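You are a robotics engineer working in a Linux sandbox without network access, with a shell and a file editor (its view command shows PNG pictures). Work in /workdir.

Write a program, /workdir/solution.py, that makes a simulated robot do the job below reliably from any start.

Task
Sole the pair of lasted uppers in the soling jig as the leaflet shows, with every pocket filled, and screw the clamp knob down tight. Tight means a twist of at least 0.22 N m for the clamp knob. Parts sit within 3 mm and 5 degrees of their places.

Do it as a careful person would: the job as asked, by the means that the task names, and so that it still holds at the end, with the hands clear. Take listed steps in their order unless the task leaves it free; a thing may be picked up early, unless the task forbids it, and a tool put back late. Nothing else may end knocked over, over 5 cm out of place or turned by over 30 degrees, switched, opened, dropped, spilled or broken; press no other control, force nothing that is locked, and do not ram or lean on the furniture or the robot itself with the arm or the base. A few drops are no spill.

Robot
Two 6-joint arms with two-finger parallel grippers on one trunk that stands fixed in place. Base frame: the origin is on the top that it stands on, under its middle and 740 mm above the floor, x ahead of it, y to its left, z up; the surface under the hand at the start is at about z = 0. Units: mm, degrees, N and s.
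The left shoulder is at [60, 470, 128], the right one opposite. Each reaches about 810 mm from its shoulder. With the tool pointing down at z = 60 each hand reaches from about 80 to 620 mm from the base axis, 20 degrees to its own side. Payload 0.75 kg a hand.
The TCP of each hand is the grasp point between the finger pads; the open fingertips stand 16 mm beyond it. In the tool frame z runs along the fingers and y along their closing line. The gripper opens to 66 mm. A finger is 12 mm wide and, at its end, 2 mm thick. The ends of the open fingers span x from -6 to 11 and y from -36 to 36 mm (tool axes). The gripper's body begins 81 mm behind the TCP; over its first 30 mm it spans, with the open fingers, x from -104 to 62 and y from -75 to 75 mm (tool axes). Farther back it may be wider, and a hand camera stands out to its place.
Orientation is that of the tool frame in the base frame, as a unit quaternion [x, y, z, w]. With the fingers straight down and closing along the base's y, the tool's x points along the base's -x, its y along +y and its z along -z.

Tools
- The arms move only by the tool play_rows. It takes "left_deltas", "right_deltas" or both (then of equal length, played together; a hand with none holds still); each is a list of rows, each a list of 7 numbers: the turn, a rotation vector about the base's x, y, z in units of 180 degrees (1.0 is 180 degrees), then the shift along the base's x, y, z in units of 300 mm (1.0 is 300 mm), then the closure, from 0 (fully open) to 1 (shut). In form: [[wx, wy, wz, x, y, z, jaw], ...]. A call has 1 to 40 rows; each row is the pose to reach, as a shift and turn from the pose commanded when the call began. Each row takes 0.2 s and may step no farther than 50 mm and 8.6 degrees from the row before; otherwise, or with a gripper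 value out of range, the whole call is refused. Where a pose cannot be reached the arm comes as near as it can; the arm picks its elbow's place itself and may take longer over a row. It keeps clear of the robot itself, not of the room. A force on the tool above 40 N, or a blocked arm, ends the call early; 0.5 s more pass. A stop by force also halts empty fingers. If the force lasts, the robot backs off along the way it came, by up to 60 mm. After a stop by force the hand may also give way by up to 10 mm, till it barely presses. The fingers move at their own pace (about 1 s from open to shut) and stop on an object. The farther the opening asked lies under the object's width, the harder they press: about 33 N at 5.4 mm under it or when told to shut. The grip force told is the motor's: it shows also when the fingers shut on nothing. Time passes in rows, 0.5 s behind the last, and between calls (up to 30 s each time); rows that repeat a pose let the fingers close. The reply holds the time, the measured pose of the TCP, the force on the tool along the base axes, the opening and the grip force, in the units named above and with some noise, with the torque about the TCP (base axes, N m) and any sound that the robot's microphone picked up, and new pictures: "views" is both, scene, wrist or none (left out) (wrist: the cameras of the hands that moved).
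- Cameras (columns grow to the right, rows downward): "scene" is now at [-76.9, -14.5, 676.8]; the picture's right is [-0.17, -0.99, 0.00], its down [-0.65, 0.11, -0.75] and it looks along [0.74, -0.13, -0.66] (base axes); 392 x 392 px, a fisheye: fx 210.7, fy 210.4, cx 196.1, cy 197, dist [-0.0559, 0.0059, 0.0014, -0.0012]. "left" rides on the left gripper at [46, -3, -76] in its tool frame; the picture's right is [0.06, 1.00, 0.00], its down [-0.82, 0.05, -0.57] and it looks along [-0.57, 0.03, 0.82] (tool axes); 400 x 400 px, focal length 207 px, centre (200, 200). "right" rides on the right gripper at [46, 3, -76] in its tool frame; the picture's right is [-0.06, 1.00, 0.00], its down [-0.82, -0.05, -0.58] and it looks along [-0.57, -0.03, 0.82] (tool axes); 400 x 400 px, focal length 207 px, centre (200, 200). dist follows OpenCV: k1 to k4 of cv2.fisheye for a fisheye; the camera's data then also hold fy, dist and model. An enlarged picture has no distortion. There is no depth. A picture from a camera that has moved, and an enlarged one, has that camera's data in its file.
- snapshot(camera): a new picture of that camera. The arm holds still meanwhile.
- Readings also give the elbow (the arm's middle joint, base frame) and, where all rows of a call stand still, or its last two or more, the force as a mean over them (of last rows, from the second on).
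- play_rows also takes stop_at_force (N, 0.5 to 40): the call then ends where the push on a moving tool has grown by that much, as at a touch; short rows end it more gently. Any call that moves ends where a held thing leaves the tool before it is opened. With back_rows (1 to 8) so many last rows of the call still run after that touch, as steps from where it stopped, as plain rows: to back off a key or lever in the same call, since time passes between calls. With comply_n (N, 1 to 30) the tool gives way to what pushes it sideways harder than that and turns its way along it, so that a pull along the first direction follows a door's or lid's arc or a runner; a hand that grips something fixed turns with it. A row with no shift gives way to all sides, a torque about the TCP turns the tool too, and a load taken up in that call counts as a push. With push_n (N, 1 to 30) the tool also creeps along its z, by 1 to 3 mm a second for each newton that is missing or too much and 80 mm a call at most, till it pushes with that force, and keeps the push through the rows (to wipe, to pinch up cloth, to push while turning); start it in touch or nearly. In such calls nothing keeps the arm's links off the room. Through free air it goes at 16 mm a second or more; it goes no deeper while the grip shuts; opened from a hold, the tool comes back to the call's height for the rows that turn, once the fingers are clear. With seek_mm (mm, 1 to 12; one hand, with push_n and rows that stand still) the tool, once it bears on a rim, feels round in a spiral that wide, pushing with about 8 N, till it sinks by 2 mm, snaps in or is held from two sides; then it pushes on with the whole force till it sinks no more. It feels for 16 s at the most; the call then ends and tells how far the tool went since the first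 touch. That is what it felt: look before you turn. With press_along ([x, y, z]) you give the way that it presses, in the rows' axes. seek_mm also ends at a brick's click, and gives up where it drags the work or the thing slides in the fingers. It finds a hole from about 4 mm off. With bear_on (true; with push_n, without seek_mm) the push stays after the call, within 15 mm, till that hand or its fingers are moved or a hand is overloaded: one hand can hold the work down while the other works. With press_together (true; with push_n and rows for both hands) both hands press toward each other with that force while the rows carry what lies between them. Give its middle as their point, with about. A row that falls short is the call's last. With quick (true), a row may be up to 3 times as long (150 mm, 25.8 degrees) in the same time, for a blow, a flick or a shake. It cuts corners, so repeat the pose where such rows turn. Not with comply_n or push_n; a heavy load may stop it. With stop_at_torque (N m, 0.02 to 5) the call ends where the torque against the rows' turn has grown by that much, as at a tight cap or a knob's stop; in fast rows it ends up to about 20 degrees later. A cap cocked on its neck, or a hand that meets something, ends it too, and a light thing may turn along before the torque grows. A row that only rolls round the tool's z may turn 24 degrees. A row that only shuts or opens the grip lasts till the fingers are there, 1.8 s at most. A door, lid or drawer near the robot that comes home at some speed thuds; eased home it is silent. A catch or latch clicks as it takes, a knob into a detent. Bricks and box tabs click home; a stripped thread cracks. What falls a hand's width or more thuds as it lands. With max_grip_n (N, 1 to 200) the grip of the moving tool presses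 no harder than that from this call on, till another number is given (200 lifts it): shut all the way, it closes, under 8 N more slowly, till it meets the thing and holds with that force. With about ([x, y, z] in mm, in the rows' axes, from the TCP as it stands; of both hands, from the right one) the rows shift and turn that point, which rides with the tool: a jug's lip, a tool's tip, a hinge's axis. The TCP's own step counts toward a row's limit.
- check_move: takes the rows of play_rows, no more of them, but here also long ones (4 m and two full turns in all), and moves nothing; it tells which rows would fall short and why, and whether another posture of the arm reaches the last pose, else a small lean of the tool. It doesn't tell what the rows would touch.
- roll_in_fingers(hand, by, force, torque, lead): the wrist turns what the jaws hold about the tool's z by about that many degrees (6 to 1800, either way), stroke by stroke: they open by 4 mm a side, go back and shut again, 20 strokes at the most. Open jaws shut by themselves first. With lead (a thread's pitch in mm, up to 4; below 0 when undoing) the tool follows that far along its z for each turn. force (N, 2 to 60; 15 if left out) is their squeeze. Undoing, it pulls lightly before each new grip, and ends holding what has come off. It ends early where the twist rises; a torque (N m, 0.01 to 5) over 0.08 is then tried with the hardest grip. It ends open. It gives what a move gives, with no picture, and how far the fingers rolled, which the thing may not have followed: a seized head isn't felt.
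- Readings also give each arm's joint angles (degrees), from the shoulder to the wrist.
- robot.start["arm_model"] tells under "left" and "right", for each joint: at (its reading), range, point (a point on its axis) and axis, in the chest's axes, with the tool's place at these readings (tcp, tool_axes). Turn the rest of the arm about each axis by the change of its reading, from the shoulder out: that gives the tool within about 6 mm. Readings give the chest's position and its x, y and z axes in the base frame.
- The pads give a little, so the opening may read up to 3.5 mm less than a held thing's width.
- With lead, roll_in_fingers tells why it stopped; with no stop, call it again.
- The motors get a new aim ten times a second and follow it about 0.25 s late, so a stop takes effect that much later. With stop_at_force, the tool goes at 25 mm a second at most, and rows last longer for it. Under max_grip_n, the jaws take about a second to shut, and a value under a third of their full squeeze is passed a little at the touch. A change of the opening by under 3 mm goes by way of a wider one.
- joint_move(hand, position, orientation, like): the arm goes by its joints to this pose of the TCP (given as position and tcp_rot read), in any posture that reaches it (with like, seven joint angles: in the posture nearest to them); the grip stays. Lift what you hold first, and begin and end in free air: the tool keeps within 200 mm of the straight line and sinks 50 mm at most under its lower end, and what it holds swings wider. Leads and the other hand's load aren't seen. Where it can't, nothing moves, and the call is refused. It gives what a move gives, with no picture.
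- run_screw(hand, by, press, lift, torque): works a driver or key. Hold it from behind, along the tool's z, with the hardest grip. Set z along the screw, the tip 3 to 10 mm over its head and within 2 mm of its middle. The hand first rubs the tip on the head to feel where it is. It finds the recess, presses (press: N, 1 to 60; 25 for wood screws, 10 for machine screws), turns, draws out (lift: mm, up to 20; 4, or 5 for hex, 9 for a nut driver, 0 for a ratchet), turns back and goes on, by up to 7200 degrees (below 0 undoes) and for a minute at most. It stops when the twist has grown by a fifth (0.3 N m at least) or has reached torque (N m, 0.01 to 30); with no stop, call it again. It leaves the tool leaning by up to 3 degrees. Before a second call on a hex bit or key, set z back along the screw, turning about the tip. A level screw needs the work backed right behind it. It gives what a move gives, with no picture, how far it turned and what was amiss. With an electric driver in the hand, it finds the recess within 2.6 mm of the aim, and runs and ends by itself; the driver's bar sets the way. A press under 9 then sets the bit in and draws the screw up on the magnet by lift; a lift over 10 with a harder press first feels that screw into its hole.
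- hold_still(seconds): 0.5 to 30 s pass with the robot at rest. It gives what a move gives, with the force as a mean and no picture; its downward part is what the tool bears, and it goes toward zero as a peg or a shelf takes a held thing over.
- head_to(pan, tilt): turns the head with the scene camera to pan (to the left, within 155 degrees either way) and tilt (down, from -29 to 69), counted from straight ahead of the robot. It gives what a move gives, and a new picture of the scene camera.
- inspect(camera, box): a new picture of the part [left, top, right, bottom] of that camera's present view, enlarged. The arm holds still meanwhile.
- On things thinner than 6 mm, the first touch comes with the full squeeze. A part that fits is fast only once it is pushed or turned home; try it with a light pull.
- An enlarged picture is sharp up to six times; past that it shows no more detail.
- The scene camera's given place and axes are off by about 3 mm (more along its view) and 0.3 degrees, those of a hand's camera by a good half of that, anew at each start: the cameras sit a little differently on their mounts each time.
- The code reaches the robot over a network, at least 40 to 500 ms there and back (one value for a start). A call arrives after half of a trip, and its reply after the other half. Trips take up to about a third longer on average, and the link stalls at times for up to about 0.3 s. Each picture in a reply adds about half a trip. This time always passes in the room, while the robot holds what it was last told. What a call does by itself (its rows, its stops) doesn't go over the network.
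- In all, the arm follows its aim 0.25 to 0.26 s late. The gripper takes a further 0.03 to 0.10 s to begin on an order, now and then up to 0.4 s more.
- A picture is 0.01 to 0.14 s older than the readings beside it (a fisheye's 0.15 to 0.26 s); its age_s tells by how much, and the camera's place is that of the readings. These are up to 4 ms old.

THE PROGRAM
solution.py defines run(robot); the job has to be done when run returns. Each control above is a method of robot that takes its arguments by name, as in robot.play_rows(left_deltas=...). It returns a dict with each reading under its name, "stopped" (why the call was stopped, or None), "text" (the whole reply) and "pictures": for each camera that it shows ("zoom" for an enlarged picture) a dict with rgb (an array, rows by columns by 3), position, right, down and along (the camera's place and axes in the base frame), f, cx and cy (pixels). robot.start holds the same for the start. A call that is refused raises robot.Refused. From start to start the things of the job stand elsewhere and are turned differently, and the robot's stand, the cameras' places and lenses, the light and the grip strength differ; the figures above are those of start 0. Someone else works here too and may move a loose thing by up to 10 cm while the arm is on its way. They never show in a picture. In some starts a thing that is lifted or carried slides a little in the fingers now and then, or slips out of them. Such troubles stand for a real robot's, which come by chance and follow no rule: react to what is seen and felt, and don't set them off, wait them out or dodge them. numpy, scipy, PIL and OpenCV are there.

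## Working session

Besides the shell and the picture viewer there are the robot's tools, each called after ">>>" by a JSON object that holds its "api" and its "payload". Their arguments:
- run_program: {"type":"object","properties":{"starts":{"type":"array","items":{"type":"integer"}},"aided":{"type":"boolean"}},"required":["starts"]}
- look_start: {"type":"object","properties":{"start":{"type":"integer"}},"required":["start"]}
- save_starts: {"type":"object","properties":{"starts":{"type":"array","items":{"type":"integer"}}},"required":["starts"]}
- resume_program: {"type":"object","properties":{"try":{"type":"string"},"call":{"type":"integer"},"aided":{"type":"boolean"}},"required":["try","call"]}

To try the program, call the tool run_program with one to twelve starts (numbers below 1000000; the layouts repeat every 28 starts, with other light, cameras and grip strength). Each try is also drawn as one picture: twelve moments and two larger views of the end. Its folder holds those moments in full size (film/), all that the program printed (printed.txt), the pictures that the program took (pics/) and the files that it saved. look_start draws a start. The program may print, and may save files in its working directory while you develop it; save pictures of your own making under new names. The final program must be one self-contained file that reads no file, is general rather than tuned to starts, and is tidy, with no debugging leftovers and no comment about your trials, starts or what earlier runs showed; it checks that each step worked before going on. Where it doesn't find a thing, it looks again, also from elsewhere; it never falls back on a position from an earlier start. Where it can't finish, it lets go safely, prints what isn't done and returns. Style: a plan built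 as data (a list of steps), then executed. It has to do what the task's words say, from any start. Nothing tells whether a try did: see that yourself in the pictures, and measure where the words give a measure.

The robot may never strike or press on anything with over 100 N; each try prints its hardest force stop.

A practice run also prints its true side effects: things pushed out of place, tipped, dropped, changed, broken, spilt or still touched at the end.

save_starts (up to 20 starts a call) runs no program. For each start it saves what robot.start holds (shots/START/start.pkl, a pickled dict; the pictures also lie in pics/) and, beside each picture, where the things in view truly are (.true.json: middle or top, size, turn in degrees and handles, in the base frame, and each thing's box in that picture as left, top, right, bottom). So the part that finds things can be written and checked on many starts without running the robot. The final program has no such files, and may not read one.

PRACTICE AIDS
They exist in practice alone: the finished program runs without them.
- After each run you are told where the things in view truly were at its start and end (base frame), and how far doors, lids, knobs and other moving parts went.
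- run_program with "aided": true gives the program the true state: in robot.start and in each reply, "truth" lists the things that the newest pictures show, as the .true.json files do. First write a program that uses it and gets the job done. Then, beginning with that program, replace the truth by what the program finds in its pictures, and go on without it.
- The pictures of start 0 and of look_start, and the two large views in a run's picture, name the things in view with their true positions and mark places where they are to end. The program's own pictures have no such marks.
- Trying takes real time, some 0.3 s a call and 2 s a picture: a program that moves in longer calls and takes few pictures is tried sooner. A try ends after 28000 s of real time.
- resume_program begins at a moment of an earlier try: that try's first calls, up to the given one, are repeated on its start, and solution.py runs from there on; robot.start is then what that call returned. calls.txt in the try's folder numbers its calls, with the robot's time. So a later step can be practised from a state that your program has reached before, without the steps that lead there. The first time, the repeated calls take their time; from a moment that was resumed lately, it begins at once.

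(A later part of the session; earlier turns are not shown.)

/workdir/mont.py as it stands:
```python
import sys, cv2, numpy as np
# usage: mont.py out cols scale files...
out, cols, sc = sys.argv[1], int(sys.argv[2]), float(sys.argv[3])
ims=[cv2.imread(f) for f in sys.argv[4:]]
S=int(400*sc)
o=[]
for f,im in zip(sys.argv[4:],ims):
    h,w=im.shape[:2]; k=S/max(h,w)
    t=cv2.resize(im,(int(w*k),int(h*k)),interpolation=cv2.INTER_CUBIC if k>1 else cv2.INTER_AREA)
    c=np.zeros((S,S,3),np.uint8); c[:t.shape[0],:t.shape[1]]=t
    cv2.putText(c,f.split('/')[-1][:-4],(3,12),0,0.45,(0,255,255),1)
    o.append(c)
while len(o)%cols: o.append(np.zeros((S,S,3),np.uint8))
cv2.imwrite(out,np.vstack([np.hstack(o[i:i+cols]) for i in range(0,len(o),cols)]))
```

```bash
cd /workdir && cat t_prec.py m_jig.py m_finger.py m_arm.py explib.py && cat runs/008*/printed.txt | head -80; ls runs runs/005_start0 runs/005_start0/pics | head -100
```

```text
def run(robot):
    import pickle
    np.set_printoptions(precision=2,suppress=True,linewidth=200)
    b=Belief(); rng=np.random.default_rng(0); log=[]
    for side,sg in(('left',1),('right',-1)):
        a=Arm(robot,side,b); a.jump(a.joints)
        def go(T,tag,step=25,hold=0):
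            q=a.solve(T); p=a.line(T,step); q0=a.joints; a.follow(p+[p[-1]]*hold); e=a.tool()[:3,3]-T[:3,3]
            log.append((side,tag,q0,q,a.joints,a.aim,e)); print(tag,e,a.joints-q,a.lag_edges.ravel())
        for k in range(4):
            P=np.array([420,sg*130,230.]); 
            go(pose(P)@DOWN,'far')
            P=P+[*rng.uniform(-30,10,1),*rng.uniform(-10,10,1),-50]; go(pose(P)@DOWN,'near')
            go(pose(P)@DOWN,'fix'); 
            P=P+[*rng.uniform(-3,3,2),-20]; go(pose(P)@DOWN,'down20',5)
            go(pose(P)@DOWN,'fix');go(pose(P)@DOWN,'fix')
            P=P+[0,0,-8]; go(pose(P)@DOWN,'down8',2)
            P=P+[*rng.uniform(-2,2,2),0]; go(pose(P)@DOWN,'side');go(pose(P)@DOWN,'fix');go(pose(P)@DOWN,'fix')
            P=P+[0,0,10]; go(pose(P)@DOWN,'up10',3)
        a.jump(a.solve(shift(200,sg*470,300)@DOWN))
    pickle.dump(log,open('log.pkl','wb'))
exec(open('dev.py').read())
DARK=(1/3,1/3,1/3); BLUE=(1.0,0.2,-0.3)
TOP=10.
def rj(c,r,dx=0): return np.array([490-r/4-356-dx,170-c/4-34.3])
# arc mid-lines read off the rectified picture
raw=[[(195,760),(207,797),(228,828),(258,848),(292,854),(328,847),(355,826),(375,797),(390,764)],
     [(695,760),(707,797),(728,828),(758,848),(792,854),(828,847),(855,826),(875,797),(890,764)],
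     [(434,283),(425,248),(408,215),(388,190),(355,172),(322,168),(290,172),(260,188),(232,218),(214,243),(200,270)],
     [(876,252),(853,222),(828,193),(800,175),(768,168),(735,171),(705,186),(680,212),(660,250),(649,295)]]
MID=[np.array([rj(c,r,1.7 if i<2 else 2.8) for c,r in a]) for i,a in enumerate(raw)]
def arc_outlines(mid,w):
    al=unit(np.diff(mid,axis=0)); n=np.c_[al[:,1],-al[:,0]]; m=unit(np.vstack([n[:1],n[1:]+n[:-1],n[-1:]]))
    return m
Lp=np.array([rj(*p) for p in[(265,489),(265,576),(330,576),(330,562),(282,562),(282,489)]])
Rp=np.array([rj(*p) for p in[(760,495),(760,570),(775,570),(775,541),(793,541),(810,570),(828,570),(808,537),(819,530),(824,517),(818,502),(800,495)]])
names=['pl','pw','bx','by','br','bh','sx','sy','sr','sh','ah','aw','ach']
g0=[208,248,94,114,5.2,3,-41,0,4,152,5,7.2,1.5]
th0=np.r_[g0,np.concatenate([m.ravel() for m in MID]),Lp.ravel(),Rp.ravel()]
ths=np.r_[[2,2,1,0.001,1,2,2,0.001,1,3,2,1,1],np.full(sum(m.size for m in MID),0.7),np.full(Lp.size+Rp.size,1.)]; ths[2]=0.5
def parse(t):
    g=dict(zip(names,t)); k=len(names); mids=[]
    for m in MID: mids.append(t[k:k+m.size].reshape(-1,2)); k+=m.size
    return g,mids,t[k:k+Lp.size].reshape(-1,2),t[k+Lp.size:].reshape(-1,2)
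def build(t):
    g,mids,L,R=parse(t); arcs=Shape(); plate=Shape(); stud=Shape()
    for i,m in enumerate(mids):
        n=arc_outlines(m,0); o=m+n*g['aw']/2; inn=m-n*g['aw']/2
        for k in range(len(m)-1):
            s=slice(k,k+2); arcs.piece(np.vstack([prism(o[s],TOP,TOP+g['ah']),prism(inn[s],TOP,TOP+g['ah']-g['ach']),at_height(inn[s]+n[s]*g['ach'],TOP+g['ah'])]),BLUE,group='a')
    plate.line(at_height(rectangle(g['pl'],g['pw']),TOP),DARK,True,0.5)
    for x,y in rectangle(2*g['bx'],2*g['by']): plate.piece(prism(circle(g['br'],6,x,y),TOP,TOP+g['bh']),DARK)
    plate.line(at_height(L,TOP),DARK); plate.line(at_height(R,TOP),DARK)
    P=prism(circle(g['sr'],16,g['sx'],g['sy']),TOP,g['sh']); stud.piece(P,DARK,True).solid(P)
    return dict(arcs=arcs,plate=plate,stud=stud)
fin=Shape(3)
FP=np.array([[8.4,.3,17.7],[-1.3,0,16.3],[8.4,2,17.7],[-1.3,2,16.3],[-26,6,-52],[-26,26,-52],[18,4,-37],[18,24,-37]],float)
FK=np.array([[x,y,z] for x,z in((18,-37),(27,-43),(29,-54),(18,-80),(-26,-52),(-22,-80)) for y in(4.5,27)],float)
def fingers(gap):
    s=Shape(2.5)
    for sg in(-1,1):
        for P in(FP,FK): s.solid((P+[0,gap/2,0])*[1,sg,1])
    return s
FING=fingers(66)
M={'left':twist([46.78,-2.82,-75.81,-28.09,-26.41,83.66]),'right':twist([46.6,2.91,-76.05,-26.84,-28.53,90.24])}
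def mkobs(v,W,h,fs=0):
    def lay(x,S):
        C=magnify(fs+x[6])@twist(x[:6])@W
        return [(v,S[k],C,True) for k in('arcs','plate','stud')]+([(v,FING,inv(M[h]),False)] if h else [])
    return lay
if __name__=='__main__':
    S=build(th0); obs=[]; t0=time.time()
    for s,J0 in((0,(356,34.3)),(5,(406,-21)),(12,(375,20))):
        L=pickle.load(open(f'runs/007_start{s}/log.pkl','rb'))
        v=View([l for l in L if l['tag']=='jig'][1]['pictures']['zoom'])
        lo=lambda x:[(v,S[k],inv(v.given)@flat(J0[0]+x[0],J0[1]+x[1],0,x[2]),True) for k in('arcs','plate','stud')]
        best=max((coarse_fit(lo,np.array([0,0,a],float),prior(50,50,.01),60) for a in(-8,-4,0,4,8)),key=lambda r:r[1])
        f=Fit(lo,best[0],prior(20,20,10),(8,4,2)); Jw=flat(J0[0]+f.x[0],J0[1]+f.x[1],0,f.x[2]); print(s,untwist(Jw),f.scores)
        for i,l in enumerate(L):
            if l['tag'][:3]!='cal': continue
            h=l['tag'][4:]; v=View(l['pictures'][h]); W=inv(v.given)@Jw; lay=mkobs(v,W,h); lo=lambda x:lay(x,S)
            P=prior([8]*3,[4]*3,2); c=[]
            for a in(-4,0,4):
                x,sc=coarse_fit(lo,np.array([0,0,0,0,0,a,0.]),prior([.1]*3,4,4,.01,.01),32); f=Fit(lo,x,P,(10,5,3,2)); c.append((f.scores[0]*f.counts[0]+f.scores[1]*f.counts[1],f))
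            f=max(c,key=lambda r:r[0])[1]
            obs.append(dict(x=f.x,W=W,s=s,h=h,i=i,Jw=Jw,sc=f.scores,n=f.counts))
        print(time.time()-t0,flush=True)
    pickle.dump(obs,open('jigobs.pkl','wb'))
    for o in obs[::8]: print(o['s'],o['h'],o['x'],np.round(o['sc'],2),o['n'])
exec(open('dev.py').read())
M={'left':twist([46.78,-2.82,-75.81,-28.09,-26.41,83.66]),'right':twist([46.6,2.91,-76.05,-26.84,-28.53,90.24])}
DARK=(1/3,1/3,1/3)
def build(t):
    S={}
    for sg in(-1,1):
        P=np.array([[t[8],t[9],-12],[t[0],t[1],t[2]],[t[3],t[4],t[5]],[t[6],t[7],-40]],float); P[:,1]*=sg
        S[sg]=Shape().line(P[::sg],DARK,closed=False)
    return S
cover=Shape(0).solid(prism(rectangle(80,300,5,0),-70,-30))
obs=[]
def add(l,h,gap,mount=None):
    v=View(l['pictures'][h]); G=inv(reading(l,h))@v.given
    def lay(x,S,v=v,h=h,gap=gap):
        C=inv(M[h]@twist(x)); return [(v,S[sg],C@shift(y=sg*gap/2),True) for sg in(-1,1)]
    obs.append(dict(x=np.zeros(6),info=prior([1.5]*3,[.5]*3)*4,layout=lay,v=v,given=untwist(inv(M[h])@G),h=h))
for s in range(20):
    l=pickle.load(open(f'shots/{s}/start.pkl','rb'))
    for h in M: add(l,h,66)
th0=np.array([5.5,0.2,18,-4.5,0,17,-22,3.7,12,12.]); 
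L=pickle.load(open('runs/006_start0/log.pkl','rb')); J=[l for l in L if l['tag']=='jaw'][:4]; V=[View(l['pictures']['left']) for l in J]
def lay(x,S):
    C=inv(M['left']@twist(x)); return sum([[(v,S[sg],C@shift(y=sg*l['left_finger_gap']/2),True) for sg in(-1,1)] for v,l in zip(V,J)],[])
obs.append(dict(x=np.zeros(6),info=prior([1.5]*3,[.5]*3)*4,layout=lay,v=V[2],given=np.zeros(6),h='x'))
th,sd=bundle(build,th0,th0,np.full(10,5.),obs,reaches=(14,10,6,4,3,2,2))
print(th.round(2).tolist(),sd)
for o in obs[:16]+obs[-1:]: print(o['h'],o['x'],o['given'],round(o['score'],2))
for h in M:
    X=np.array([o['x'] for o in obs if o['h']==h]); G=np.array([o['given'] for o in obs if o['h']==h]); print(h,X.mean(0),X.std(0),[round(np.corrcoef(X[:,i],G[:,i])[0,1],2) for i in range(6)])
sheet([drawfit(O(o),o['v'],1.5) for o in (obs[0],obs[3],obs[-1])],3)
exec(open('dev.py').read())
import kin
from scipy.optimize import least_squares
th,out=pickle.load(open('armobs.pkl','rb'))
def chain(h,q):
    q=np.radians(q)*kin.SG[h]; R1=kin.rz(q[0]); s=kin.SH[h]; e=s+R1@kin.ry(q[1]+kin.A1)@[0,0,kin.L1]; R3=R1@kin.ry(q[1]+q[2]); w=e+R3@[0,0,300]
    R4=R3@kin.rz(q[3]); R=R4@kin.ry(q[4])@kin.rz(q[5])
    ax=np.array([[0,0,1],R1[:,1],R1[:,1],R3[:,2],R4[:,1],R[:,2]])*kin.SG[h][:,None]; return np.array([s,s,e,w,w,w]),ax,R
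def grav(h,q):
    P,ax,R=chain(h,q); ms=[(0.8,P[0]*0.35+P[2]*0.65,2),(0.7,(P[2]+P[3])/2,3),(0.9,P[3]+R[:,2]*80,6)]
    return np.array([sum(m*9.81e-3*np.cross(c-P[j],[0,0,-1])@ax[j] for m,c,k in ms if j<k) for j in range(6)])
blocks={'off':(6,4),'base':(6,5),'mount':(6,[2,2,3,.3,.3,.3]),'grav':(6,1),'back':(6,.5),'gain':(6,2),'wrist':(3,10),'len':(2,3),'sin':(12,1)}
def run(s,h,use,show=False):
    O_=[o for o in out if o['s']==s and o['h']==h]; sl={}; sd=[]
    for k in use: n,d=blocks[k]; sl[k]=slice(len(sd),len(sd)+n); sd+=list(np.ones(n)*d)
    sd=np.array(sd)
    for o in O_: o['g']=grav(h,o['q']); o['U']=np.linalg.cholesky(o['H']+1e-6*np.eye(6)).T
    def err(x,o):
        p={k:(x[sl[k]] if k in sl else np.zeros(blocks[k][0])) for k in blocks}
        q=o['q']+p['off']+p['grav']*o['g']+p['back']*np.tanh((o['q']-o['qp'])/0.5)+p['gain']*o['q']/100+p['sin'][:6]*np.sin(np.radians(o['q']))+p['sin'][6:]*np.cos(np.radians(o['q']))
        a,R,e,w=kin.fk(h,q,True); a=a+p['len'][0]*unit(e-kin.SH[h])+p['len'][1]*unit(w-e)+kin.rz(np.radians(q[0]*kin.SG[h][0]))@p['wrist']
        B=p['base']*[1,1,1,.1,.1,.1]; T=shift(*kin.SH[h])@twist(B)@shift(*-kin.SH[h])@pose(a,R)
        return untwist(inv(T@o['G']@twist(p['mount']))@o['Jw']@inv(o['CJ']))
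    r=least_squares(lambda x:np.r_[np.concatenate([o['U']@err(x,o) for o in O_]),x/sd],np.zeros(len(sd)),loss='soft_l1')
    E=np.array([err(r.x,o) for o in O_]); chi=np.array([norm(o['U']@e) for o,e in zip(O_,E)])
    print(s,h,'+'.join(use),'chi',np.median(chi).round(1),'rms',np.sqrt((E**2).mean(0)))
    if show:
        for k in use: print('    ',k,r.x[sl[k]])
if __name__=='__main__':
  for s,h in((0,'left'),(5,'right')):
    for use in(['off','mount'],['off','base','mount'],['off','base','mount','grav'],['off','base','mount','grav','back'],['off','base','mount','grav','gain'],['off','base','mount','grav','wrist','len'],['off','base','mount','grav','sin']): run(s,h,use,len(use)>3)
import numpy as np, pickle, time
from scipy.spatial.transform import Rotation as Rot
DOWN = np.diag([-1.,1.,-1.])
def Rz(d): return Rot.from_euler('z',d,degrees=True).as_matrix()
def Ry(d): return Rot.from_euler('y',d,degrees=True).as_matrix()
def Rx(d): return Rot.from_euler('x',d,degrees=True).as_matrix()
class X:
    def __init__(s,robot):
        s.r=robot; s.last=robot.start; s.log=[]
        s.cmd={h:(np.array(s.last[h+'_position']),Rot.from_quat(s.last[h+'_tcp_rot']).as_matrix()) for h in('left','right')}
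        s.jaw={'left':0,'right':0}
    def rec(s,tag,r,**k):
        s.last=r; d=dict(r); d['tag']=tag; d['cmd']=dict(s.cmd); d.update(k); s.log.append(d); return r
    def jm(s,h,p,R,tag='jm'):
        r=s.r.joint_move(hand=h,position=[float(v) for v in p],orientation=Rot.from_matrix(R).as_quat().tolist())
        s.cmd[h]=(np.array(p,float),R); return s.rec(tag,r)
    def mv(s,h,p,R=None,jaw=None,step=40,hold=0,tag='mv',**k):
        p0,R0=s.cmd[h]; R=R0 if R is None else R
        if jaw is not None: s.jaw[h]=jaw
        d=np.array(p,float)-p0; w=Rot.from_matrix(R@R0.T).as_rotvec(degrees=True)
        n=int(max(1,np.ceil(np.linalg.norm(d)/step),np.ceil(np.linalg.norm(w)/8)))
        rows=[[*(w*i/n/180),*(d*i/n/300),s.jaw[h]] for i in range(1,n+1)]
        rows+=[rows[-1]]*hold
        r=s.r.play_rows(**{h+'_deltas':[[float(v) for v in x] for x in rows]},**k)
        s.cmd[h]=(np.array(p,float),R); return s.rec(tag,r)
    def snap(s,c,tag='snap'): return s.rec(tag,s.r.snapshot(camera=c))
    def zoom(s,c,box,tag='zoom'): return s.rec(tag,s.r.inspect(camera=c,box=[int(b) for b in box]),cam=c,box=box)
    def save(s): pickle.dump(s.log,open('log.pkl','wb'))
def proj(c,P):
    d=np.atleast_2d(P)-c['position']; q=d@np.array([c['right'],c['down'],c['along']]).T
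    if c.get('model')=='fisheye':
        r=np.hypot(q[:,0],q[:,1]); t=np.arctan2(r,q[:,2]); k=c['dist']
        td=t*(1+k[0]*t**2+k[1]*t**4+k[2]*t**6+k[3]*t**8)
        return np.c_[c['cx']+c['f']*td*q[:,0]/r,c['cy']+c['fy']*td*q[:,1]/r]
    return np.c_[c['cx']+c['f']*q[:,0]/q[:,2],c['cy']+c['f']*q[:,1]/q[:,2]]
far [-1.96  0.46  0.2 ] [ 0.13 -0.34  0.54 -0.02 -0.02 -0.15] [ 0.26  1.1   1.    0.4   0.42  0.13 -0.16 -1.37 -0.6  -0.4  -0.43 -0.25]
near [ 1.01  1.   -0.79] [-0.32  0.09 -0.    0.4   0.02 -0.51] [ 0.26  1.17  1.    0.4   0.43  0.13 -0.42 -1.37 -0.6  -0.4  -0.43 -0.65]
fix [ 0.11  0.17 -1.13] [ 0.03 -0.16  0.48 -0.13 -0.47  0.31] [ 0.26  1.05  1.    0.3   0.43  0.13 -0.4  -1.37 -0.6  -0.4  -0.43 -0.41]
down20 [-2.37 -2.54 -2.77] [ 0.32  0.13  0.31  0.2  -0.33  0.45] [ 0.26  1.05  1.    0.3   0.17  0.13 -0.14 -1.27 -0.35 -0.4  -0.43 -0.05]
fix [1.09 1.22 1.74] [-0.15  0.02 -0.36 -0.1   0.39 -0.06] [ 0.14  1.06  0.71  0.22  0.17  0.08 -0.14 -1.27 -0.35 -0.4  -0.12 -0.05]
fix [-0.02  0.11  1.69] [-0.09 -0.25  0.1   0.2  -0.11 -0.05] [ 0.14  1.06  0.71  0.22  0.08  0.08 -0.21 -1.27 -0.28 -0.24 -0.12 -0.09]
down8 [ 0.3   0.07 -1.18] [ 0.02 -0.05  0.31 -0.12 -0.38  0.03] [ 0.14  1.06  0.71  0.22 -0.23  0.08 -0.21 -1.31 -0.03 -0.24 -0.12 -0.09]
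side [ 0.72 -0.35  1.9 ] [-0.07 -0.02 -0.34  0.09  0.13 -0.12] [ 0.09  1.06  0.44  0.22 -0.23 -0.02 -0.21 -1.31 -0.03 -0.17 -0.01 -0.09]
fix [1.54 0.12 1.09] [-0.17  0.07 -0.32  0.09  0.05 -0.22] [ 0.09  1.06  0.44  0.29 -0.18 -0.02 -0.34 -1.31 -0.29 -0.17 -0.01 -0.27]
fix [-0.74 -0.74 -0.13] [ 0.2   0.04 -0.04 -0.19  0.06  0.17] [ 0.09  1.1   0.44  0.13 -0.14 -0.02 -0.18 -1.31 -0.32 -0.17 -0.01 -0.13]
up10 [ 0.05 -1.15  2.9 ] [ 0.09 -0.08 -0.42 -0.01  0.16 -0.03] [ 0.16  1.1   0.11  0.13 -0.14 -0.05 -0.18 -1.31 -0.32 -0.17  0.12 -0.13]
far [ 0.12  0.44 -3.7 ] [-0.13 -0.23  1.11  0.21 -0.76  0.06] [ 0.06  1.1   0.51  0.13 -0.14  0.   -0.18 -1.49 -0.32 -0.17 -0.28 -0.13]
near [-1.24 -0.03  1.24] [ 0.15 -0.09 -0.09 -0.12  0.31  0.06] [ 0.06  1.02  0.51  0.03  0.11  0.   -0.06 -1.49 -0.39 -0.17 -0.28 -0.13]
fix [-1.35 -0.52 -3.49] [ 0.04  0.19  0.35  0.28 -0.11 -0.12] [ 0.09  1.02  0.51  0.03  0.03 -0.1  -0.06 -1.33 -0.11  0.05 -0.28 -0.13]
down20 [ 0.81 -2.    0.7 ] [ 0.02  0.47 -0.89  0.2   0.45  0.03] [ 0.11  1.39  0.51  0.2   0.38 -0.1  -0.06 -1.33 -0.51  0.05 -0.28 -0.13]
fix [ 0.98 -0.61  1.61] [-0.11  0.06 -0.41  0.19  0.12 -0.17] [ 0.11  1.44  0.51  0.36  0.48 -0.1  -0.06 -1.33 -0.84  0.05 -0.28 -0.13]
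fix [1.49 1.32 0.61] [-0.15 -0.13  0.09 -0.19 -0.17 -0.18] [ 0.11  1.34  0.51  0.2   0.34 -0.1  -0.19 -1.33 -0.76  0.05 -0.28 -0.27]
down8 [-0.45  0.31 -4.77] [ 0.1   0.24  0.53 -0.22 -0.4   0.11] [ 0.11  1.34  0.51  0.2   0.02 -0.1  -0.19 -1.14 -0.36  0.05 -0.28 -0.27]
side [-0.12  0.39 -0.79] [ 0.02  0.07  0.04 -0.12  0.07  0.04] [ 0.11  1.34  0.54  0.2   0.02 -0.06 -0.19 -1.09 -0.36 -0.04 -0.23 -0.27]
fix [ 0.19 -0.13  1.54] [ 0.01 -0.1  -0.13 -0.03  0.06  0.04] [ 0.11  1.26  0.54  0.2   0.07 -0.06 -0.19 -1.09 -0.36 -0.07 -0.23 -0.27]
fix [-0.5  -0.48 -0.39] [-0.04 -0.04  0.13  0.3  -0.14 -0.06] [ 0.11  1.26  0.54  0.2  -0.04 -0.06 -0.19 -1.12 -0.26 -0.07 -0.23 -0.27]
up10 [ 0.09 -0.39  1.78] [-0.05  0.04 -0.4   0.19  0.33 -0.06] [ 0.11  1.26  0.22  0.36 -0.04 -0.06 -0.19 -1.12 -0.26 -0.07  0.03 -0.27]
far [-0.62  0.12 -2.72] [ 0.13 -0.37  1.17 -0.23 -0.78  0.04] [ 0.11  1.26  0.62  0.17 -0.04 -0.06 -0.08 -1.41 -0.26 -0.07 -0.37 -0.24]
near [ 1.96 -0.46 -0.89] [-0.15  0.66 -0.95  0.08  0.5  -0.08] [ 0.11  1.26  0.62  0.17  0.36 -0.06 -0.2  -1.01 -0.66  0.   -0.37 -0.3 ]
fix [ 0.75 -1.   -1.9 ] [ 0.02  0.38 -0.27  0.01 -0.02  0.11] [ 0.11  1.56  0.62  0.18  0.34 -0.06 -0.19 -1.01 -0.88  0.   -0.37 -0.22]
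down20 [-0.3   0.58 -2.33] [ 0.02 -0.02  0.48 -0.1  -0.29  0.07] [ 0.11  1.56  0.62  0.18  0.11 -0.06 -0.19 -1.01 -0.5   0.   -0.37 -0.22]
fix [-0.32  0.51  1.59] [ 0.02 -0.1  -0.14 -0.1   0.28  0.07] [ 0.11  1.56  0.51  0.18  0.11 -0.01 -0.19 -1.01 -0.5  -0.08 -0.14 -0.22]
fix [-0.59  0.26 -1.91] [-0.   -0.01  0.38  0.07 -0.2   0.06] [ 0.11  1.56  0.51  0.18 -0.04  0.04 -0.19 -1.02 -0.19 -0.03 -0.14 -0.22]
down8 [-0.38  0.14  1.6 ] [-0.01  0.03 -0.35  0.06  0.46  0.06] [ 0.11  1.56  0.51  0.18  0.33  0.04 -0.19 -1.02 -0.47 -0.03 -0.14 -0.22]
side [ 0.49 -0.27  0.92] [ 0.01 -0.19  0.15 -0.08 -0.33  0.09] [ 0.12  1.56  0.62  0.12  0.06  0.11 -0.19 -1.17 -0.47 -0.03 -0.14 -0.22]
fix [ 0.25 -0.06  0.39] [-0.02 -0.04 -0.01  0.   -0.06  0.08] [ 0.12  1.56  0.61  0.12  0.06  0.18 -0.19 -1.2  -0.47 -0.02 -0.19 -0.22]
fix [ 0.12 -0.07 -1.08] [-0.04  0.22 -0.17  0.09  0.16 -0.33] [ 0.12  1.56  0.61  0.12  0.06 -0.09 -0.19 -1.2  -0.47 -0.02 -0.06 -0.22]
up10 [ 1.4  -0.72  4.49] [-0.05 -0.17 -0.57 -0.    0.07  0.1 ] [ 0.12  1.42  0.21  0.12  0.06 -0.09 -0.19 -1.2  -0.47 -0.02 -0.01 -0.14]
far [ 0.02 -0.79 -1.52] [ 0.15  0.12  0.09 -0.2  -0.16  0.36] [ 0.24  1.42  0.29  0.12  0.06  0.19 -0.19 -1.11 -0.47 -0.02 -0.13 -0.14]
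near [-0.14 -0.72  2.48] [ 0.12  0.03 -0.52 -0.12  0.39  0.03] [ 0.24  1.44  0.29  0.12  0.37  0.19 -0.09 -1.11 -0.87 -0.12 -0.13 -0.11]
fix [-0.24  0.31  0.5 ] [ 0.03 -0.24  0.29 -0.09 -0.23 -0.04] [ 0.26  1.44  0.29  0.12  0.19  0.19 -0.09 -1.11 -0.64 -0.19 -0.13 -0.11]
down20 [ 0.44 -0.01 -0.82] [-0.11  0.31 -0.34  0.19  0.32 -0.18] [ 0.26  1.44  0.29  0.12  0.45  0.19 -0.18 -0.87 -0.91 -0.19 -0.13 -0.26]
fix [-0.3   0.59 -2.01] [-0.05 -0.1   0.54  0.06 -0.42 -0.08] [ 0.26  1.37  0.29  0.17  0.11  0.19 -0.22 -0.87 -0.51 -0.19 -0.13 -0.32]
fix [ 0.18 -0.04  0.47] [-0.01 -0.11  0.09 -0.   -0.16 -0.07] [ 0.26  1.37  0.36  0.17  0.11  0.19 -0.23 -0.96 -0.51 -0.19 -0.26 -0.38]
down8 [-0.68 -0.63 -0.18] [ 0.17 -0.05  0.12 -0.14 -0.13  0.2 ] [ 0.26  1.37  0.36  0.17  0.01  0.19 -0.23 -1.   -0.41 -0.19 -0.26 -0.38]
side [0.05 0.23 0.68] [ 0.01  0.1  -0.29 -0.09  0.37  0.04] [ 0.27  1.37  0.13  0.17  0.01  0.23 -0.23 -0.92 -0.41 -0.26  0.04 -0.38]
fix [-0.03  0.11  1.81] [-0.17 -0.18 -0.06  0.39  0.07 -0.18] [ 0.27  1.23  0.13  0.17  0.06  0.08 -0.23 -0.92 -0.46  0.05  0.04 -0.38]
fix [-1.13 -0.69  1.61] [ 0.11 -0.2   0.02  0.1   0.04  0.14] [ 0.27  1.23  0.13  0.25  0.1   0.08 -0.14 -1.08 -0.45  0.05  0.04 -0.27]
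up10 [-0.03  0.95 -4.48] [-0.04  0.18  0.57 -0.08 -0.38  0.03] [ 0.27  1.23  0.53  0.25  0.1   0.1  -0.14 -1.08 -0.45  0.05 -0.26 -0.27]
far [-0.24  1.28  0.77] [ 0.01 -0.37  0.47  0.29 -0.69 -0.26] [ 0.17  1.1   0.98  0.4   0.02  0.04 -0.16 -1.39 -0.6  -0.17 -0.42 -0.25]
near [ 0.69 -0.49 -1.59] [ 0.02  0.34 -0.25 -0.3   0.28  0.11] [ 0.17  1.37  0.98  0.16  0.25  0.04 -0.14 -1.39 -0.8  -0.17 -0.42 -0.16]
fix [-0.3  -0.73 -0.31] [ 0.06 -0.07  0.17 -0.24  0.03  0.11] [ 0.17  1.32  0.98  0.16  0.27  0.13 -0.14 -1.39 -0.66 -0.36 -0.42 -0.16]
down20 [-0.62  0.2  -2.8 ] [ 0.02  0.4  -0.13  0.1   0.29  0.11] [ 0.17  1.32  0.98  0.16  0.5   0.13 -0.14 -1.07 -0.77 -0.27 -0.42 -0.16]
fix [-0.29 -0.68 -1.81] [-0.08 -0.02  0.38  0.12 -0.2   0.  ] [ 0.17  1.3   0.98  0.26  0.34  0.13 -0.14 -1.07 -0.47 -0.27 -0.42 -0.16]
fix [ 0.79 -0.7   0.59] [-0.08 -0.22  0.25 -0.1  -0.32 -0.1 ] [ 0.17  1.3   1.18  0.17  0.34  0.13 -0.21 -1.07 -0.47 -0.27 -0.68 -0.16]
down8 [ 0.02  0.48 -0.2 ] [-0.04 -0.08  0.17  0.2  -0.28 -0.09] [ 0.17  1.3   1.18  0.17  0.12  0.13 -0.21 -1.13 -0.33 -0.27 -0.68 -0.16]
side [1.56 0.4  4.02] [-0.04  0.04 -0.84 -0.13  0.48 -0.1 ] [ 0.17  1.3   0.78  0.07  0.12  0.13 -0.21 -1.1  -0.33 -0.27 -0.3  -0.25]
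fix [-0.95  0.45  1.84] [ 0.08 -0.24  0.04  0.09  0.04 -0.08] [ 0.17  1.11  0.78  0.07  0.14  0.13 -0.21 -1.1  -0.3  -0.2  -0.3  -0.31]
fix [0.38 0.87 3.67] [ 0.   -0.32 -0.17  0.1  -0.11  0.01] [ 0.17  1.11  0.64  0.15  0.14  0.13 -0.21 -1.35 -0.3  -0.2  -0.3  -0.31]
up10 [ 1.41 -0.54 -0.12] [-0.08  0.34 -0.54 -0.2   0.42  0.22] [ 0.17  1.11  0.24  0.15  0.14  0.13 -0.21 -1.08 -0.3  -0.2   0.04 -0.31]
far [-0.47  1.02 -1.49] [ 0.16 -0.36  0.91 -0.09 -0.86  0.03] [ 0.3   1.11  0.64  0.15  0.14  0.16 -0.21 -1.37 -0.3  -0.27 -0.36 -0.31]
near [-0.05  0.48  0.4 ] [-0.04  0.3  -0.57  0.22  0.53 -0.06] [ 0.26  1.35  0.64  0.15  0.54  0.16 -0.21 -1.37 -0.7  -0.1  -0.36 -0.31]
fix [-0.72  0.72  0.1 ] [ 0.04 -0.22  0.34  0.2  -0.36 -0.07] [ 0.26  1.18  0.64  0.31  0.25  0.16 -0.17 -1.37 -0.43 -0.1  -0.36 -0.37]
down20 [ 0.34 -0.03  0.01] [ 0.05 -0.09  0.14 -0.2  -0.22  0.35] [ 0.26  1.18  0.64  0.31  0.07  0.16 -0.13 -1.37 -0.32 -0.1  -0.36 -0.09]
fix [ 0.1  -0.09 -0.84] [ 0.06  0.06  0.06 -0.2  -0.06  0.35] [ 0.31  1.18  0.69  0.31  0.07  0.45 -0.13 -1.32 -0.32 -0.25 -0.41 -0.09]
fix [ 0.46 -0.26  4.23] [-0.09 -0.37 -0.21  0.08  0.11 -0.27] [ 0.24  0.89  0.52  0.31  0.07  0.23 -0.13 -1.32 -0.32 -0.19 -0.32 -0.09]
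down8 [ 0.5  -0.73 -3.17] [-0.1   0.21  0.26 -0.01 -0.21 -0.35] [ 0.24  0.89  0.52  0.31 -0.1   0.23 -0.13 -1.15 -0.11 -0.19 -0.32 -0.09]
side [ 0.24  0.37 -3.79] [ 0.09  0.46 -0.02 -0.2  -0.05 -0.2 ] [ 0.24  1.25  0.5   0.31 -0.1   0.23 -0.13 -1.15 -0.11 -0.19 -0.36 -0.24]
fix [-0.51 -0.24  0.38] [-0.06  0.03 -0.12  0.2   0.28  0.02] [ 0.19  1.27  0.5   0.31 -0.1   0.23 -0.13 -1.15 -0.11 -0.02 -0.13 -0.23]
fix [ 0.58 -0.15  1.67] [-0.06  0.01 -0.34 -0.    0.27 -0.08] [ 0.19  1.27  0.5   0.31  0.12  0.23 -0.18 -1.15 -0.38 -0.02 -0.13 -0.23]
up10 [1.   0.58 2.53] [ 0.01 -0.01 -0.47 -0.1   0.15 -0.07] [ 0.19  1.27  0.13  0.31  0.12  0.23 -0.18 -1.15 -0.38 -0.02 -0.01 -0.23]
far [-0.02  0.91 -1.2 ] [ 0.12 -0.15  0.5  -0.1  -0.57  0.03] [ 0.29  1.27  0.53  0.31  0.12  0.25 -0.18 -1.27 -0.38 -0.02 -0.41 -0.23]
near [-0.19 -0.86  2.59] [-0.05 -0.21 -0.15 -0.01  0.3  -0.17] [ 0.29  1.11  0.53  0.31  0.36  0.25 -0.22 -1.27 -0.51 -0.02 -0.41 -0.36]
fix [-0.26  0.28 -2.69] [ 0.04  0.24  0.12  0.   -0.05 -0.07] [ 0.29  1.11  0.53  0.31  0.31  0.25 -0.19 -1.08 -0.41 -0.02 -0.41 -0.41]
down20 [ 0.91 -0.2  -1.29] [-0.09  0.09  0.1  -0.01 -0.23 -0.16] [ 0.22  1.11  0.53  0.31  0.13  0.12 -0.19 -1.08 -0.33 -0.02 -0.41 -0.41]
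fix [-0.41  0.38  2.6 ] [ 0.03  0.08 -0.62  0.1   0.65  0.02] [ 0.22  1.17  0.13  0.31  0.13  0.12 -0.17 -1.08 -0.33 -0.02 -0.01 -0.4 ]
fix [ 0.29 -0.43  1.58] [ 0.03 -0.04 -0.23 -0.22  0.26  0.23] [ 0.22  1.14  0.13  0.13  0.33  0.12 -0.17 -1.08 -0.52 -0.02 -0.01 -0.4 ]
down8 [ 0.3  -0.2  -0.68] [-0.   -0.03  0.18 -0.09 -0.22  0.24] [ 0.22  1.14  0.13  0.13  0.16  0.31 -0.17 -1.08 -0.37 -0.1  -0.01 -0.4 ]
side [ 1.19 -1.22  0.67] [-0.2  -0.13  0.09  0.01 -0.11 -0.38] [ 0.06  1.14  0.2   0.13  0.16  0.01 -0.17 -1.08 -0.37 -0.09 -0.1  -0.4 ]
fix [-0.33  0.35  0.83] [ 0.01 -0.16  0.11  0.1  -0.14  0.31] [ 0.06  1.14  0.29  0.13  0.16  0.01 -0.16 -1.21 -0.37 -0.09 -0.22 -0.15]
fix [-0.39  0.39  0.59] [ 0.02 -0.13  0.1   0.11 -0.12  0.11] [ 0.06  1.14  0.37  0.21  0.16  0.09 -0.16 -1.32 -0.37 -0.09 -0.32 -0.15]
up10 [-0.54  0.14 -1.79] [ 0.02  0.08  0.21  0.09 -0.12  0.  ] [ 0.06  1.14  0.54  0.21  0.16  0.09 -0.16 -1.32 -0.37 -0.09 -0.41 -0.15]
far [-0.03  0.68 -2.03] [ 0.03  0.13  0.18  0.08 -0.18  0.04] [ 0.08  1.14  0.68  0.21  0.16  0.12 -0.16 -1.22 -0.37 -0.09 -0.55 -0.15]
near [ 0.38  0.41 -0.21] [ 0.1   0.25 -0.38 -0.23  0.26  0.  ] [ 0.08  1.34  0.68  0.21  0.37  0.12 -0.08 -1.22 -0.67 -0.09 -0.55 -0.15]
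fix [-0.16  0.75  0.45] [ 0.12 -0.1   0.09 -0.11 -0.22  0.01] [ 0.18  1.26  0.68  0.21  0.19  0.12 -0.08 -1.22 -0.6  -0.18 -0.55 -0.15]
runs:
002_start1
003_start0
004_start0
005_start0
006_start0
007_start0
007_start12
007_start5
008_start0
008_start5

runs/005_start0:
calls.txt
film
film.png
log.pkl
pics
printed.txt
solution.py

runs/005_start0/pics:
000_left.json
000_left.png
000_right.json
000_right.png
000_scene.json
000_scene.png
003_scene.json
003_scene.png
004_zoom.json
004_zoom.png
005_zoom.json
005_zoom.png
006_zoom.json
006_zoom.png
007_zoom.json
007_zoom.png
008_zoom.json
008_zoom.png
009_zoom.json
009_zoom.png
010_zoom.json
010_zoom.png
014_right.json
014_right.png
015_zoom.json
015_zoom.png
019_right.json
019_right.png
020_zoom.json
020_zoom.png
024_right.json
024_right.png
025_zoom.json
025_zoom.png
029_right.json
029_right.png
030_zoom.json
030_zoom.png
034_right.json
034_right.png
035_zoom.json
035_zoom.png
039_right.json
039_right.png
040_zoom.json
040_zoom.png
044_right.json
044_right.png
045_zoom.json
045_zoom.png
049_right.json
049_right.png
050_zoom.json
050_zoom.png
054_right.json
054_right.png
055_zoom.json
055_zoom.png
059_right.json
059_right.png
060_zoom.json
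060_zoom.png
064_right.json
064_right.png
065_zoom.json
065_zoom.png
069_right.json
069_right.png
070_zoom.json
070_zoom.png
074_right.json
074_right.png
075_zoom.json
075_zoom.png
079_right.json
079_right.png
080_zoom.json
080_zoom.png
```

View /workdir/start0/pics/000_scene.png

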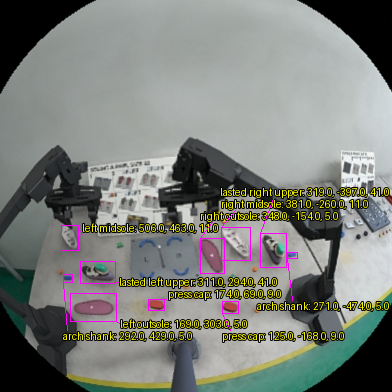

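```bash
cd /workdir && cat runs/005_start0/solution.py | tail -40; python -c "
import pickle
L=pickle.load(open('runs/005_start0/log.pkl','rb'))
for i,l in enumerate(L):
    if l.get('pictures'): print(i,l['tag'],list(l['pictures']),l.get('right_position'))
"; cat shots/0/*.true.json shots/0/pics/*.true.json 2>/dev/null | head -c 3000; ls shots/0 shots/0/pics
```

```text
        d=np.array(p,float)-p0; w=Rot.from_matrix(R@R0.T).as_rotvec(degrees=True)
        n=int(max(1,np.ceil(np.linalg.norm(d)/step),np.ceil(np.linalg.norm(w)/8)))
        rows=[[*(w*i/n/180),*(d*i/n/300),s.jaw[h]] for i in range(1,n+1)]
        rows+=[rows[-1]]*hold
        r=s.r.play_rows(**{h+'_deltas':[[float(v) for v in x] for x in rows]},**k)
        s.cmd[h]=(np.array(p,float),R); return s.rec(tag,r)
    def snap(s,c,tag='snap'): return s.rec(tag,s.r.snapshot(camera=c))
    def zoom(s,c,box,tag='zoom'): return s.rec(tag,s.r.inspect(camera=c,box=[int(b) for b in box]),cam=c,box=box)
    def save(s): pickle.dump(s.log,open('log.pkl','wb'))
def proj(c,P):
    d=np.atleast_2d(P)-c['position']; q=d@np.array([c['right'],c['down'],c['along']]).T
    if c.get('model')=='fisheye':
        r=np.hypot(q[:,0],q[:,1]); t=np.arctan2(r,q[:,2]); k=c['dist']
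        td=t*(1+k[0]*t**2+k[1]*t**4+k[2]*t**6+k[3]*t**8)
        return np.c_[c['cx']+c['f']*td*q[:,0]/r,c['cy']+c['fy']*td*q[:,1]/r]
    return np.c_[c['cx']+c['f']*q[:,0]/q[:,2],c['cy']+c['f']*q[:,1]/q[:,2]]
CAM={'left':np.array([46,-3,-76.]),'right':np.array([46,3,-76.])}
def lookpose(h,P,dist,yaw,pitch):
    # tool pitched so that the camera sees P about 20 degrees above its axis
    R=Rz(yaw)@Ry(pitch)@DOWN
    a=np.radians(35-20); d=R@np.array([-np.sin(a),0,np.cos(a)])
    return np.array(P)-d*dist-R@CAM[h],R
def run(robot):
    x=X(robot)
    x.jm('left',[200,470,300],DOWN); x.jm('right',[200,-470,300],DOWN)
    r=x.rec('head',robot.head_to(pan=-25,tilt=55)); c=r['pictures']['scene']
    parts={'rout':([348,-154,5],8,230),'rmid':([381,-260,11],15,240),'rup':([319,-397,41],-4,230),'knob':([225,-148,9],0,160),'light':([233,-208,5],0,150),'cap':([125,-168,9],0,160),'bar':([575,-226,6],20,230)}
    for n,(P,yaw,d) in parts.items():
        u,v=proj(c,P)[0]; x.zoom('scene',[u-32,v-32,u+32,v+32],tag='s_'+n)
    for n,(P,yaw,d) in parts.items():
        for k,(dy,pitch) in enumerate(((0,15),(50,-25))):
            p,R=lookpose('right',P,d,yaw+dy,pitch)
            x.mv('right',[*x.cmd['right'][0][:2],240])
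            x.mv('right',[*p[:2],240],R)
            r=x.mv('right',p,R,hold=2,views='wrist',tag='w_'+n); c=r['pictures']['right']
            u,v=proj(c,P)[0]; w=100 if d>200 else 50
            v=max(v,w)
            x.zoom('right',[u-w,v-w,u+w,v+w],tag='z_'+n)
            print(n,p.round(),r['right_position'],r['stopped'])
    x.save()
2 head ['scene'] [201.7, -469.5, 298.0]
3 s_rout ['zoom'] None
4 s_rmid ['zoom'] None
5 s_rup ['zoom'] None
6 s_knob ['zoom'] None
7 s_light ['zoom'] None
8 s_cap ['zoom'] None
9 s_bar ['zoom'] None
12 w_rout ['right'] [374.1, -153.8, 131.4]
13 z_rout ['zoom'] None
16 w_rout ['right'] [309.9, -218.3, 130.7]
17 z_rout ['zoom'] None
20 w_rmid ['right'] [405.4, -255.4, 161.6]
21 z_rmid ['zoom'] None
24 w_rmid ['right'] [349.9, -333.7, 145.4]
25 z_rmid ['zoom'] None
28 w_rup ['right'] [344.5, -401.1, 186.6]
29 z_rup ['zoom'] None
32 w_rup ['right'] [268.2, -452.7, 167.8]
33 z_rup ['zoom'] None
36 w_knob ['right'] [249.8, -151.4, 83.2]
37 z_knob ['zoom'] None
40 w_knob ['right'] [209.4, -173.6, 82.0]
41 z_knob ['zoom'] None
44 w_light ['right'] [257.2, -210.3, 69.7]
45 z_light ['zoom'] None
48 w_light ['right'] [218.5, -228.7, 71.3]
49 z_light ['zoom'] None
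52 w_cap ['right'] [150.4, -173.4, 84.9]
53 z_cap ['zoom'] None
56 w_cap ['right'] [109.1, -195.0, 83.0]
57 z_cap ['zoom'] None
60 w_bar ['right'] [489.4, -214.8, 126.9]
61 z_bar ['zoom'] None
64 w_bar ['right'] [442.0, -290.8, 129.3]
65 z_bar ['zoom'] None
{"time_s": 0.0, "things": [{"name": "left outsole", "centre": [169.0, 303.0, 5.0], "size": [159.0, 61.0, 9.0], "yaw": -84.0, "tilt": 0, "foot_top_z": [0.0, 9.0], "box": [192, 0, 303, 22]}, {"name": "left midsole", "centre": [506.0, 463.0, 11.0], "size": [159.0, 60.0, 23.0], "yaw": 36.0, "tilt": 0, "foot_top_z": [0.0, 23.0]}, {"name": "lasted left upper", "centre": [311.0, 294.0, 41.0], "size": [151.0, 51.0, 82.0], "yaw": 77.0, "tilt": 0, "foot_top_z": [0.0, 82.0], "box": [184, 85, 264, 129]}, {"name": "cushion pad", "centre": [191.0, -60.0, 5.0], "size": [18.0, 18.0, 10.0], "yaw": -138.0, "tilt": 0, "foot_top_z": [0.0, 10.0]}, {"name": "cushion pad", "centre": [321.0, 474.0, 5.0], "size": [18.0, 18.0, 10.0], "yaw": -79.0, "tilt": 0, "foot_top_z": [0.0, 10.0], "box": [314, 112, 326, 123]}, {"name": "heel light", "centre": [445.0, 204.0, 5.0], "size": [18.0, 26.0, 10.0], "yaw": 13.0, "tilt": 0, "foot_top_z": [0.0, 10.0], "box": [166, 167, 181, 179]}, {"name": "arch shank", "centre": [292.0, 429.0, 5.0], "size": [34.0, 14.0, 10.0], "yaw": 92.0, "tilt": 0, "foot_top_z": [0.0, 10.0], "box": [291, 94, 314, 104]}, {"name": "press cap", "centre": [174.0, 69.0, 9.0], "size": [49.0, 28.0, 18.0], "yaw": -106.0, "tilt": 0, "foot_top_z": [0.0, 18.0]}, {"name": "right outsole", "centre": [348.0, -154.0, 5.0], "size": [160.0, 61.0, 9.0], "yaw": 8.0, "tilt": 0, "foot_top_z": [0.0, 9.0]}, {"name": "right midsole", "centre": [381.0, -260.0, 11.0], "size": [159.0, 60.0, 23.0], "yaw": 15.0, "tilt": 0, "foot_top_z": [0.0, 23.0]}, {"name":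 "lasted right upper", "centre": [319.0, -397.0, 41.0], "size": [151.0, 51.0, 82.0], "yaw": -4.0, "tilt": 0, "foot_top_z": [0.0, 82.0]}, {"name": "cushion pad", "centre": [232.0, -40.0, 5.0], "size": [18.0, 18.0, 10.0], "yaw": -152.0, "tilt": 0, "foot_top_z": [0.0, 10.0]}, {"name": "cushion pad", "centre": [250.0, -296.0, 5.0], "size": [18.0, 18.0, 10.0], "yaw": 46.0, "tilt": 0, "foot_top_z": [0.0, 10.0]}, {"name": "heel light", "centre": [233.0, -208.0, 5.0], "size": [18.0, 26.0, 10.0], "yaw": 122.0, "tilt": 0, "foot_top_z": [0.0, 10.0]}, {"name": "arch shank", "centre": [271.0, -474.0, 5.0], "size": [34.0, 14.0, 10.0], "yaw": -98.0, "tilt": 0, "foot_top_z": [0.0, 10.0]}, {"name": "press cap", "centre": [125.0, -168.0, 9.0], "size": [49.0, 28.0, 18.0], "yaw": 60.0, "tilt": 0, "foot_top_z": [0.0, 18.0]}]}{"time_s": 0.0, "things": [{"name": "left outsole", "centre": [169.0, 303.0, 5.0], "size": [159.0, 61.0, 9.0], "yaw": -84.0, "tilt": 0, "foot_top_z": [0.0, 9.0]}, {"name": "left midsole", "centre": [506.0, 463.0, 11.0], "size": [159.0, 60.0, 23.0], "yaw": 36.0, "tilt": 0, "foot_top_z": [0.0, 23.0]}, {"name": "lasted left upper", "centre": [311.0, 294.0, 41.0], "size": [151.0, 51.0, 82.0], "yaw": 77.0, "tilt": 0, "foot_top_z": [0.0, 82.0]}, {"name": "cushion pad", "centre": [191.0, -60.0, 5.0], "size": [18.0, 18.0, 10.0], "yaw": -138.0, "tilt": 0, "foot_top_z": [0.0, 10.0], "box": [208, 0, 223, 17]}, {"name": "cushion pad", "centre": shots/0:
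pics
start.pkl

shots/0/pics:
000_left.json
000_left.png
000_left.true.json
000_right.json
000_right.png
000_right.true.json
000_scene.json
000_scene.png
000_scene.true.json
```

```bash
cd /workdir && python mont.py /tmp/m.png 4 1 runs/005_start0/pics/0{15,20,25,30,35,40,45,50,55,60,65,70,75,80}_zoom.png
```

```text
(no output)
```

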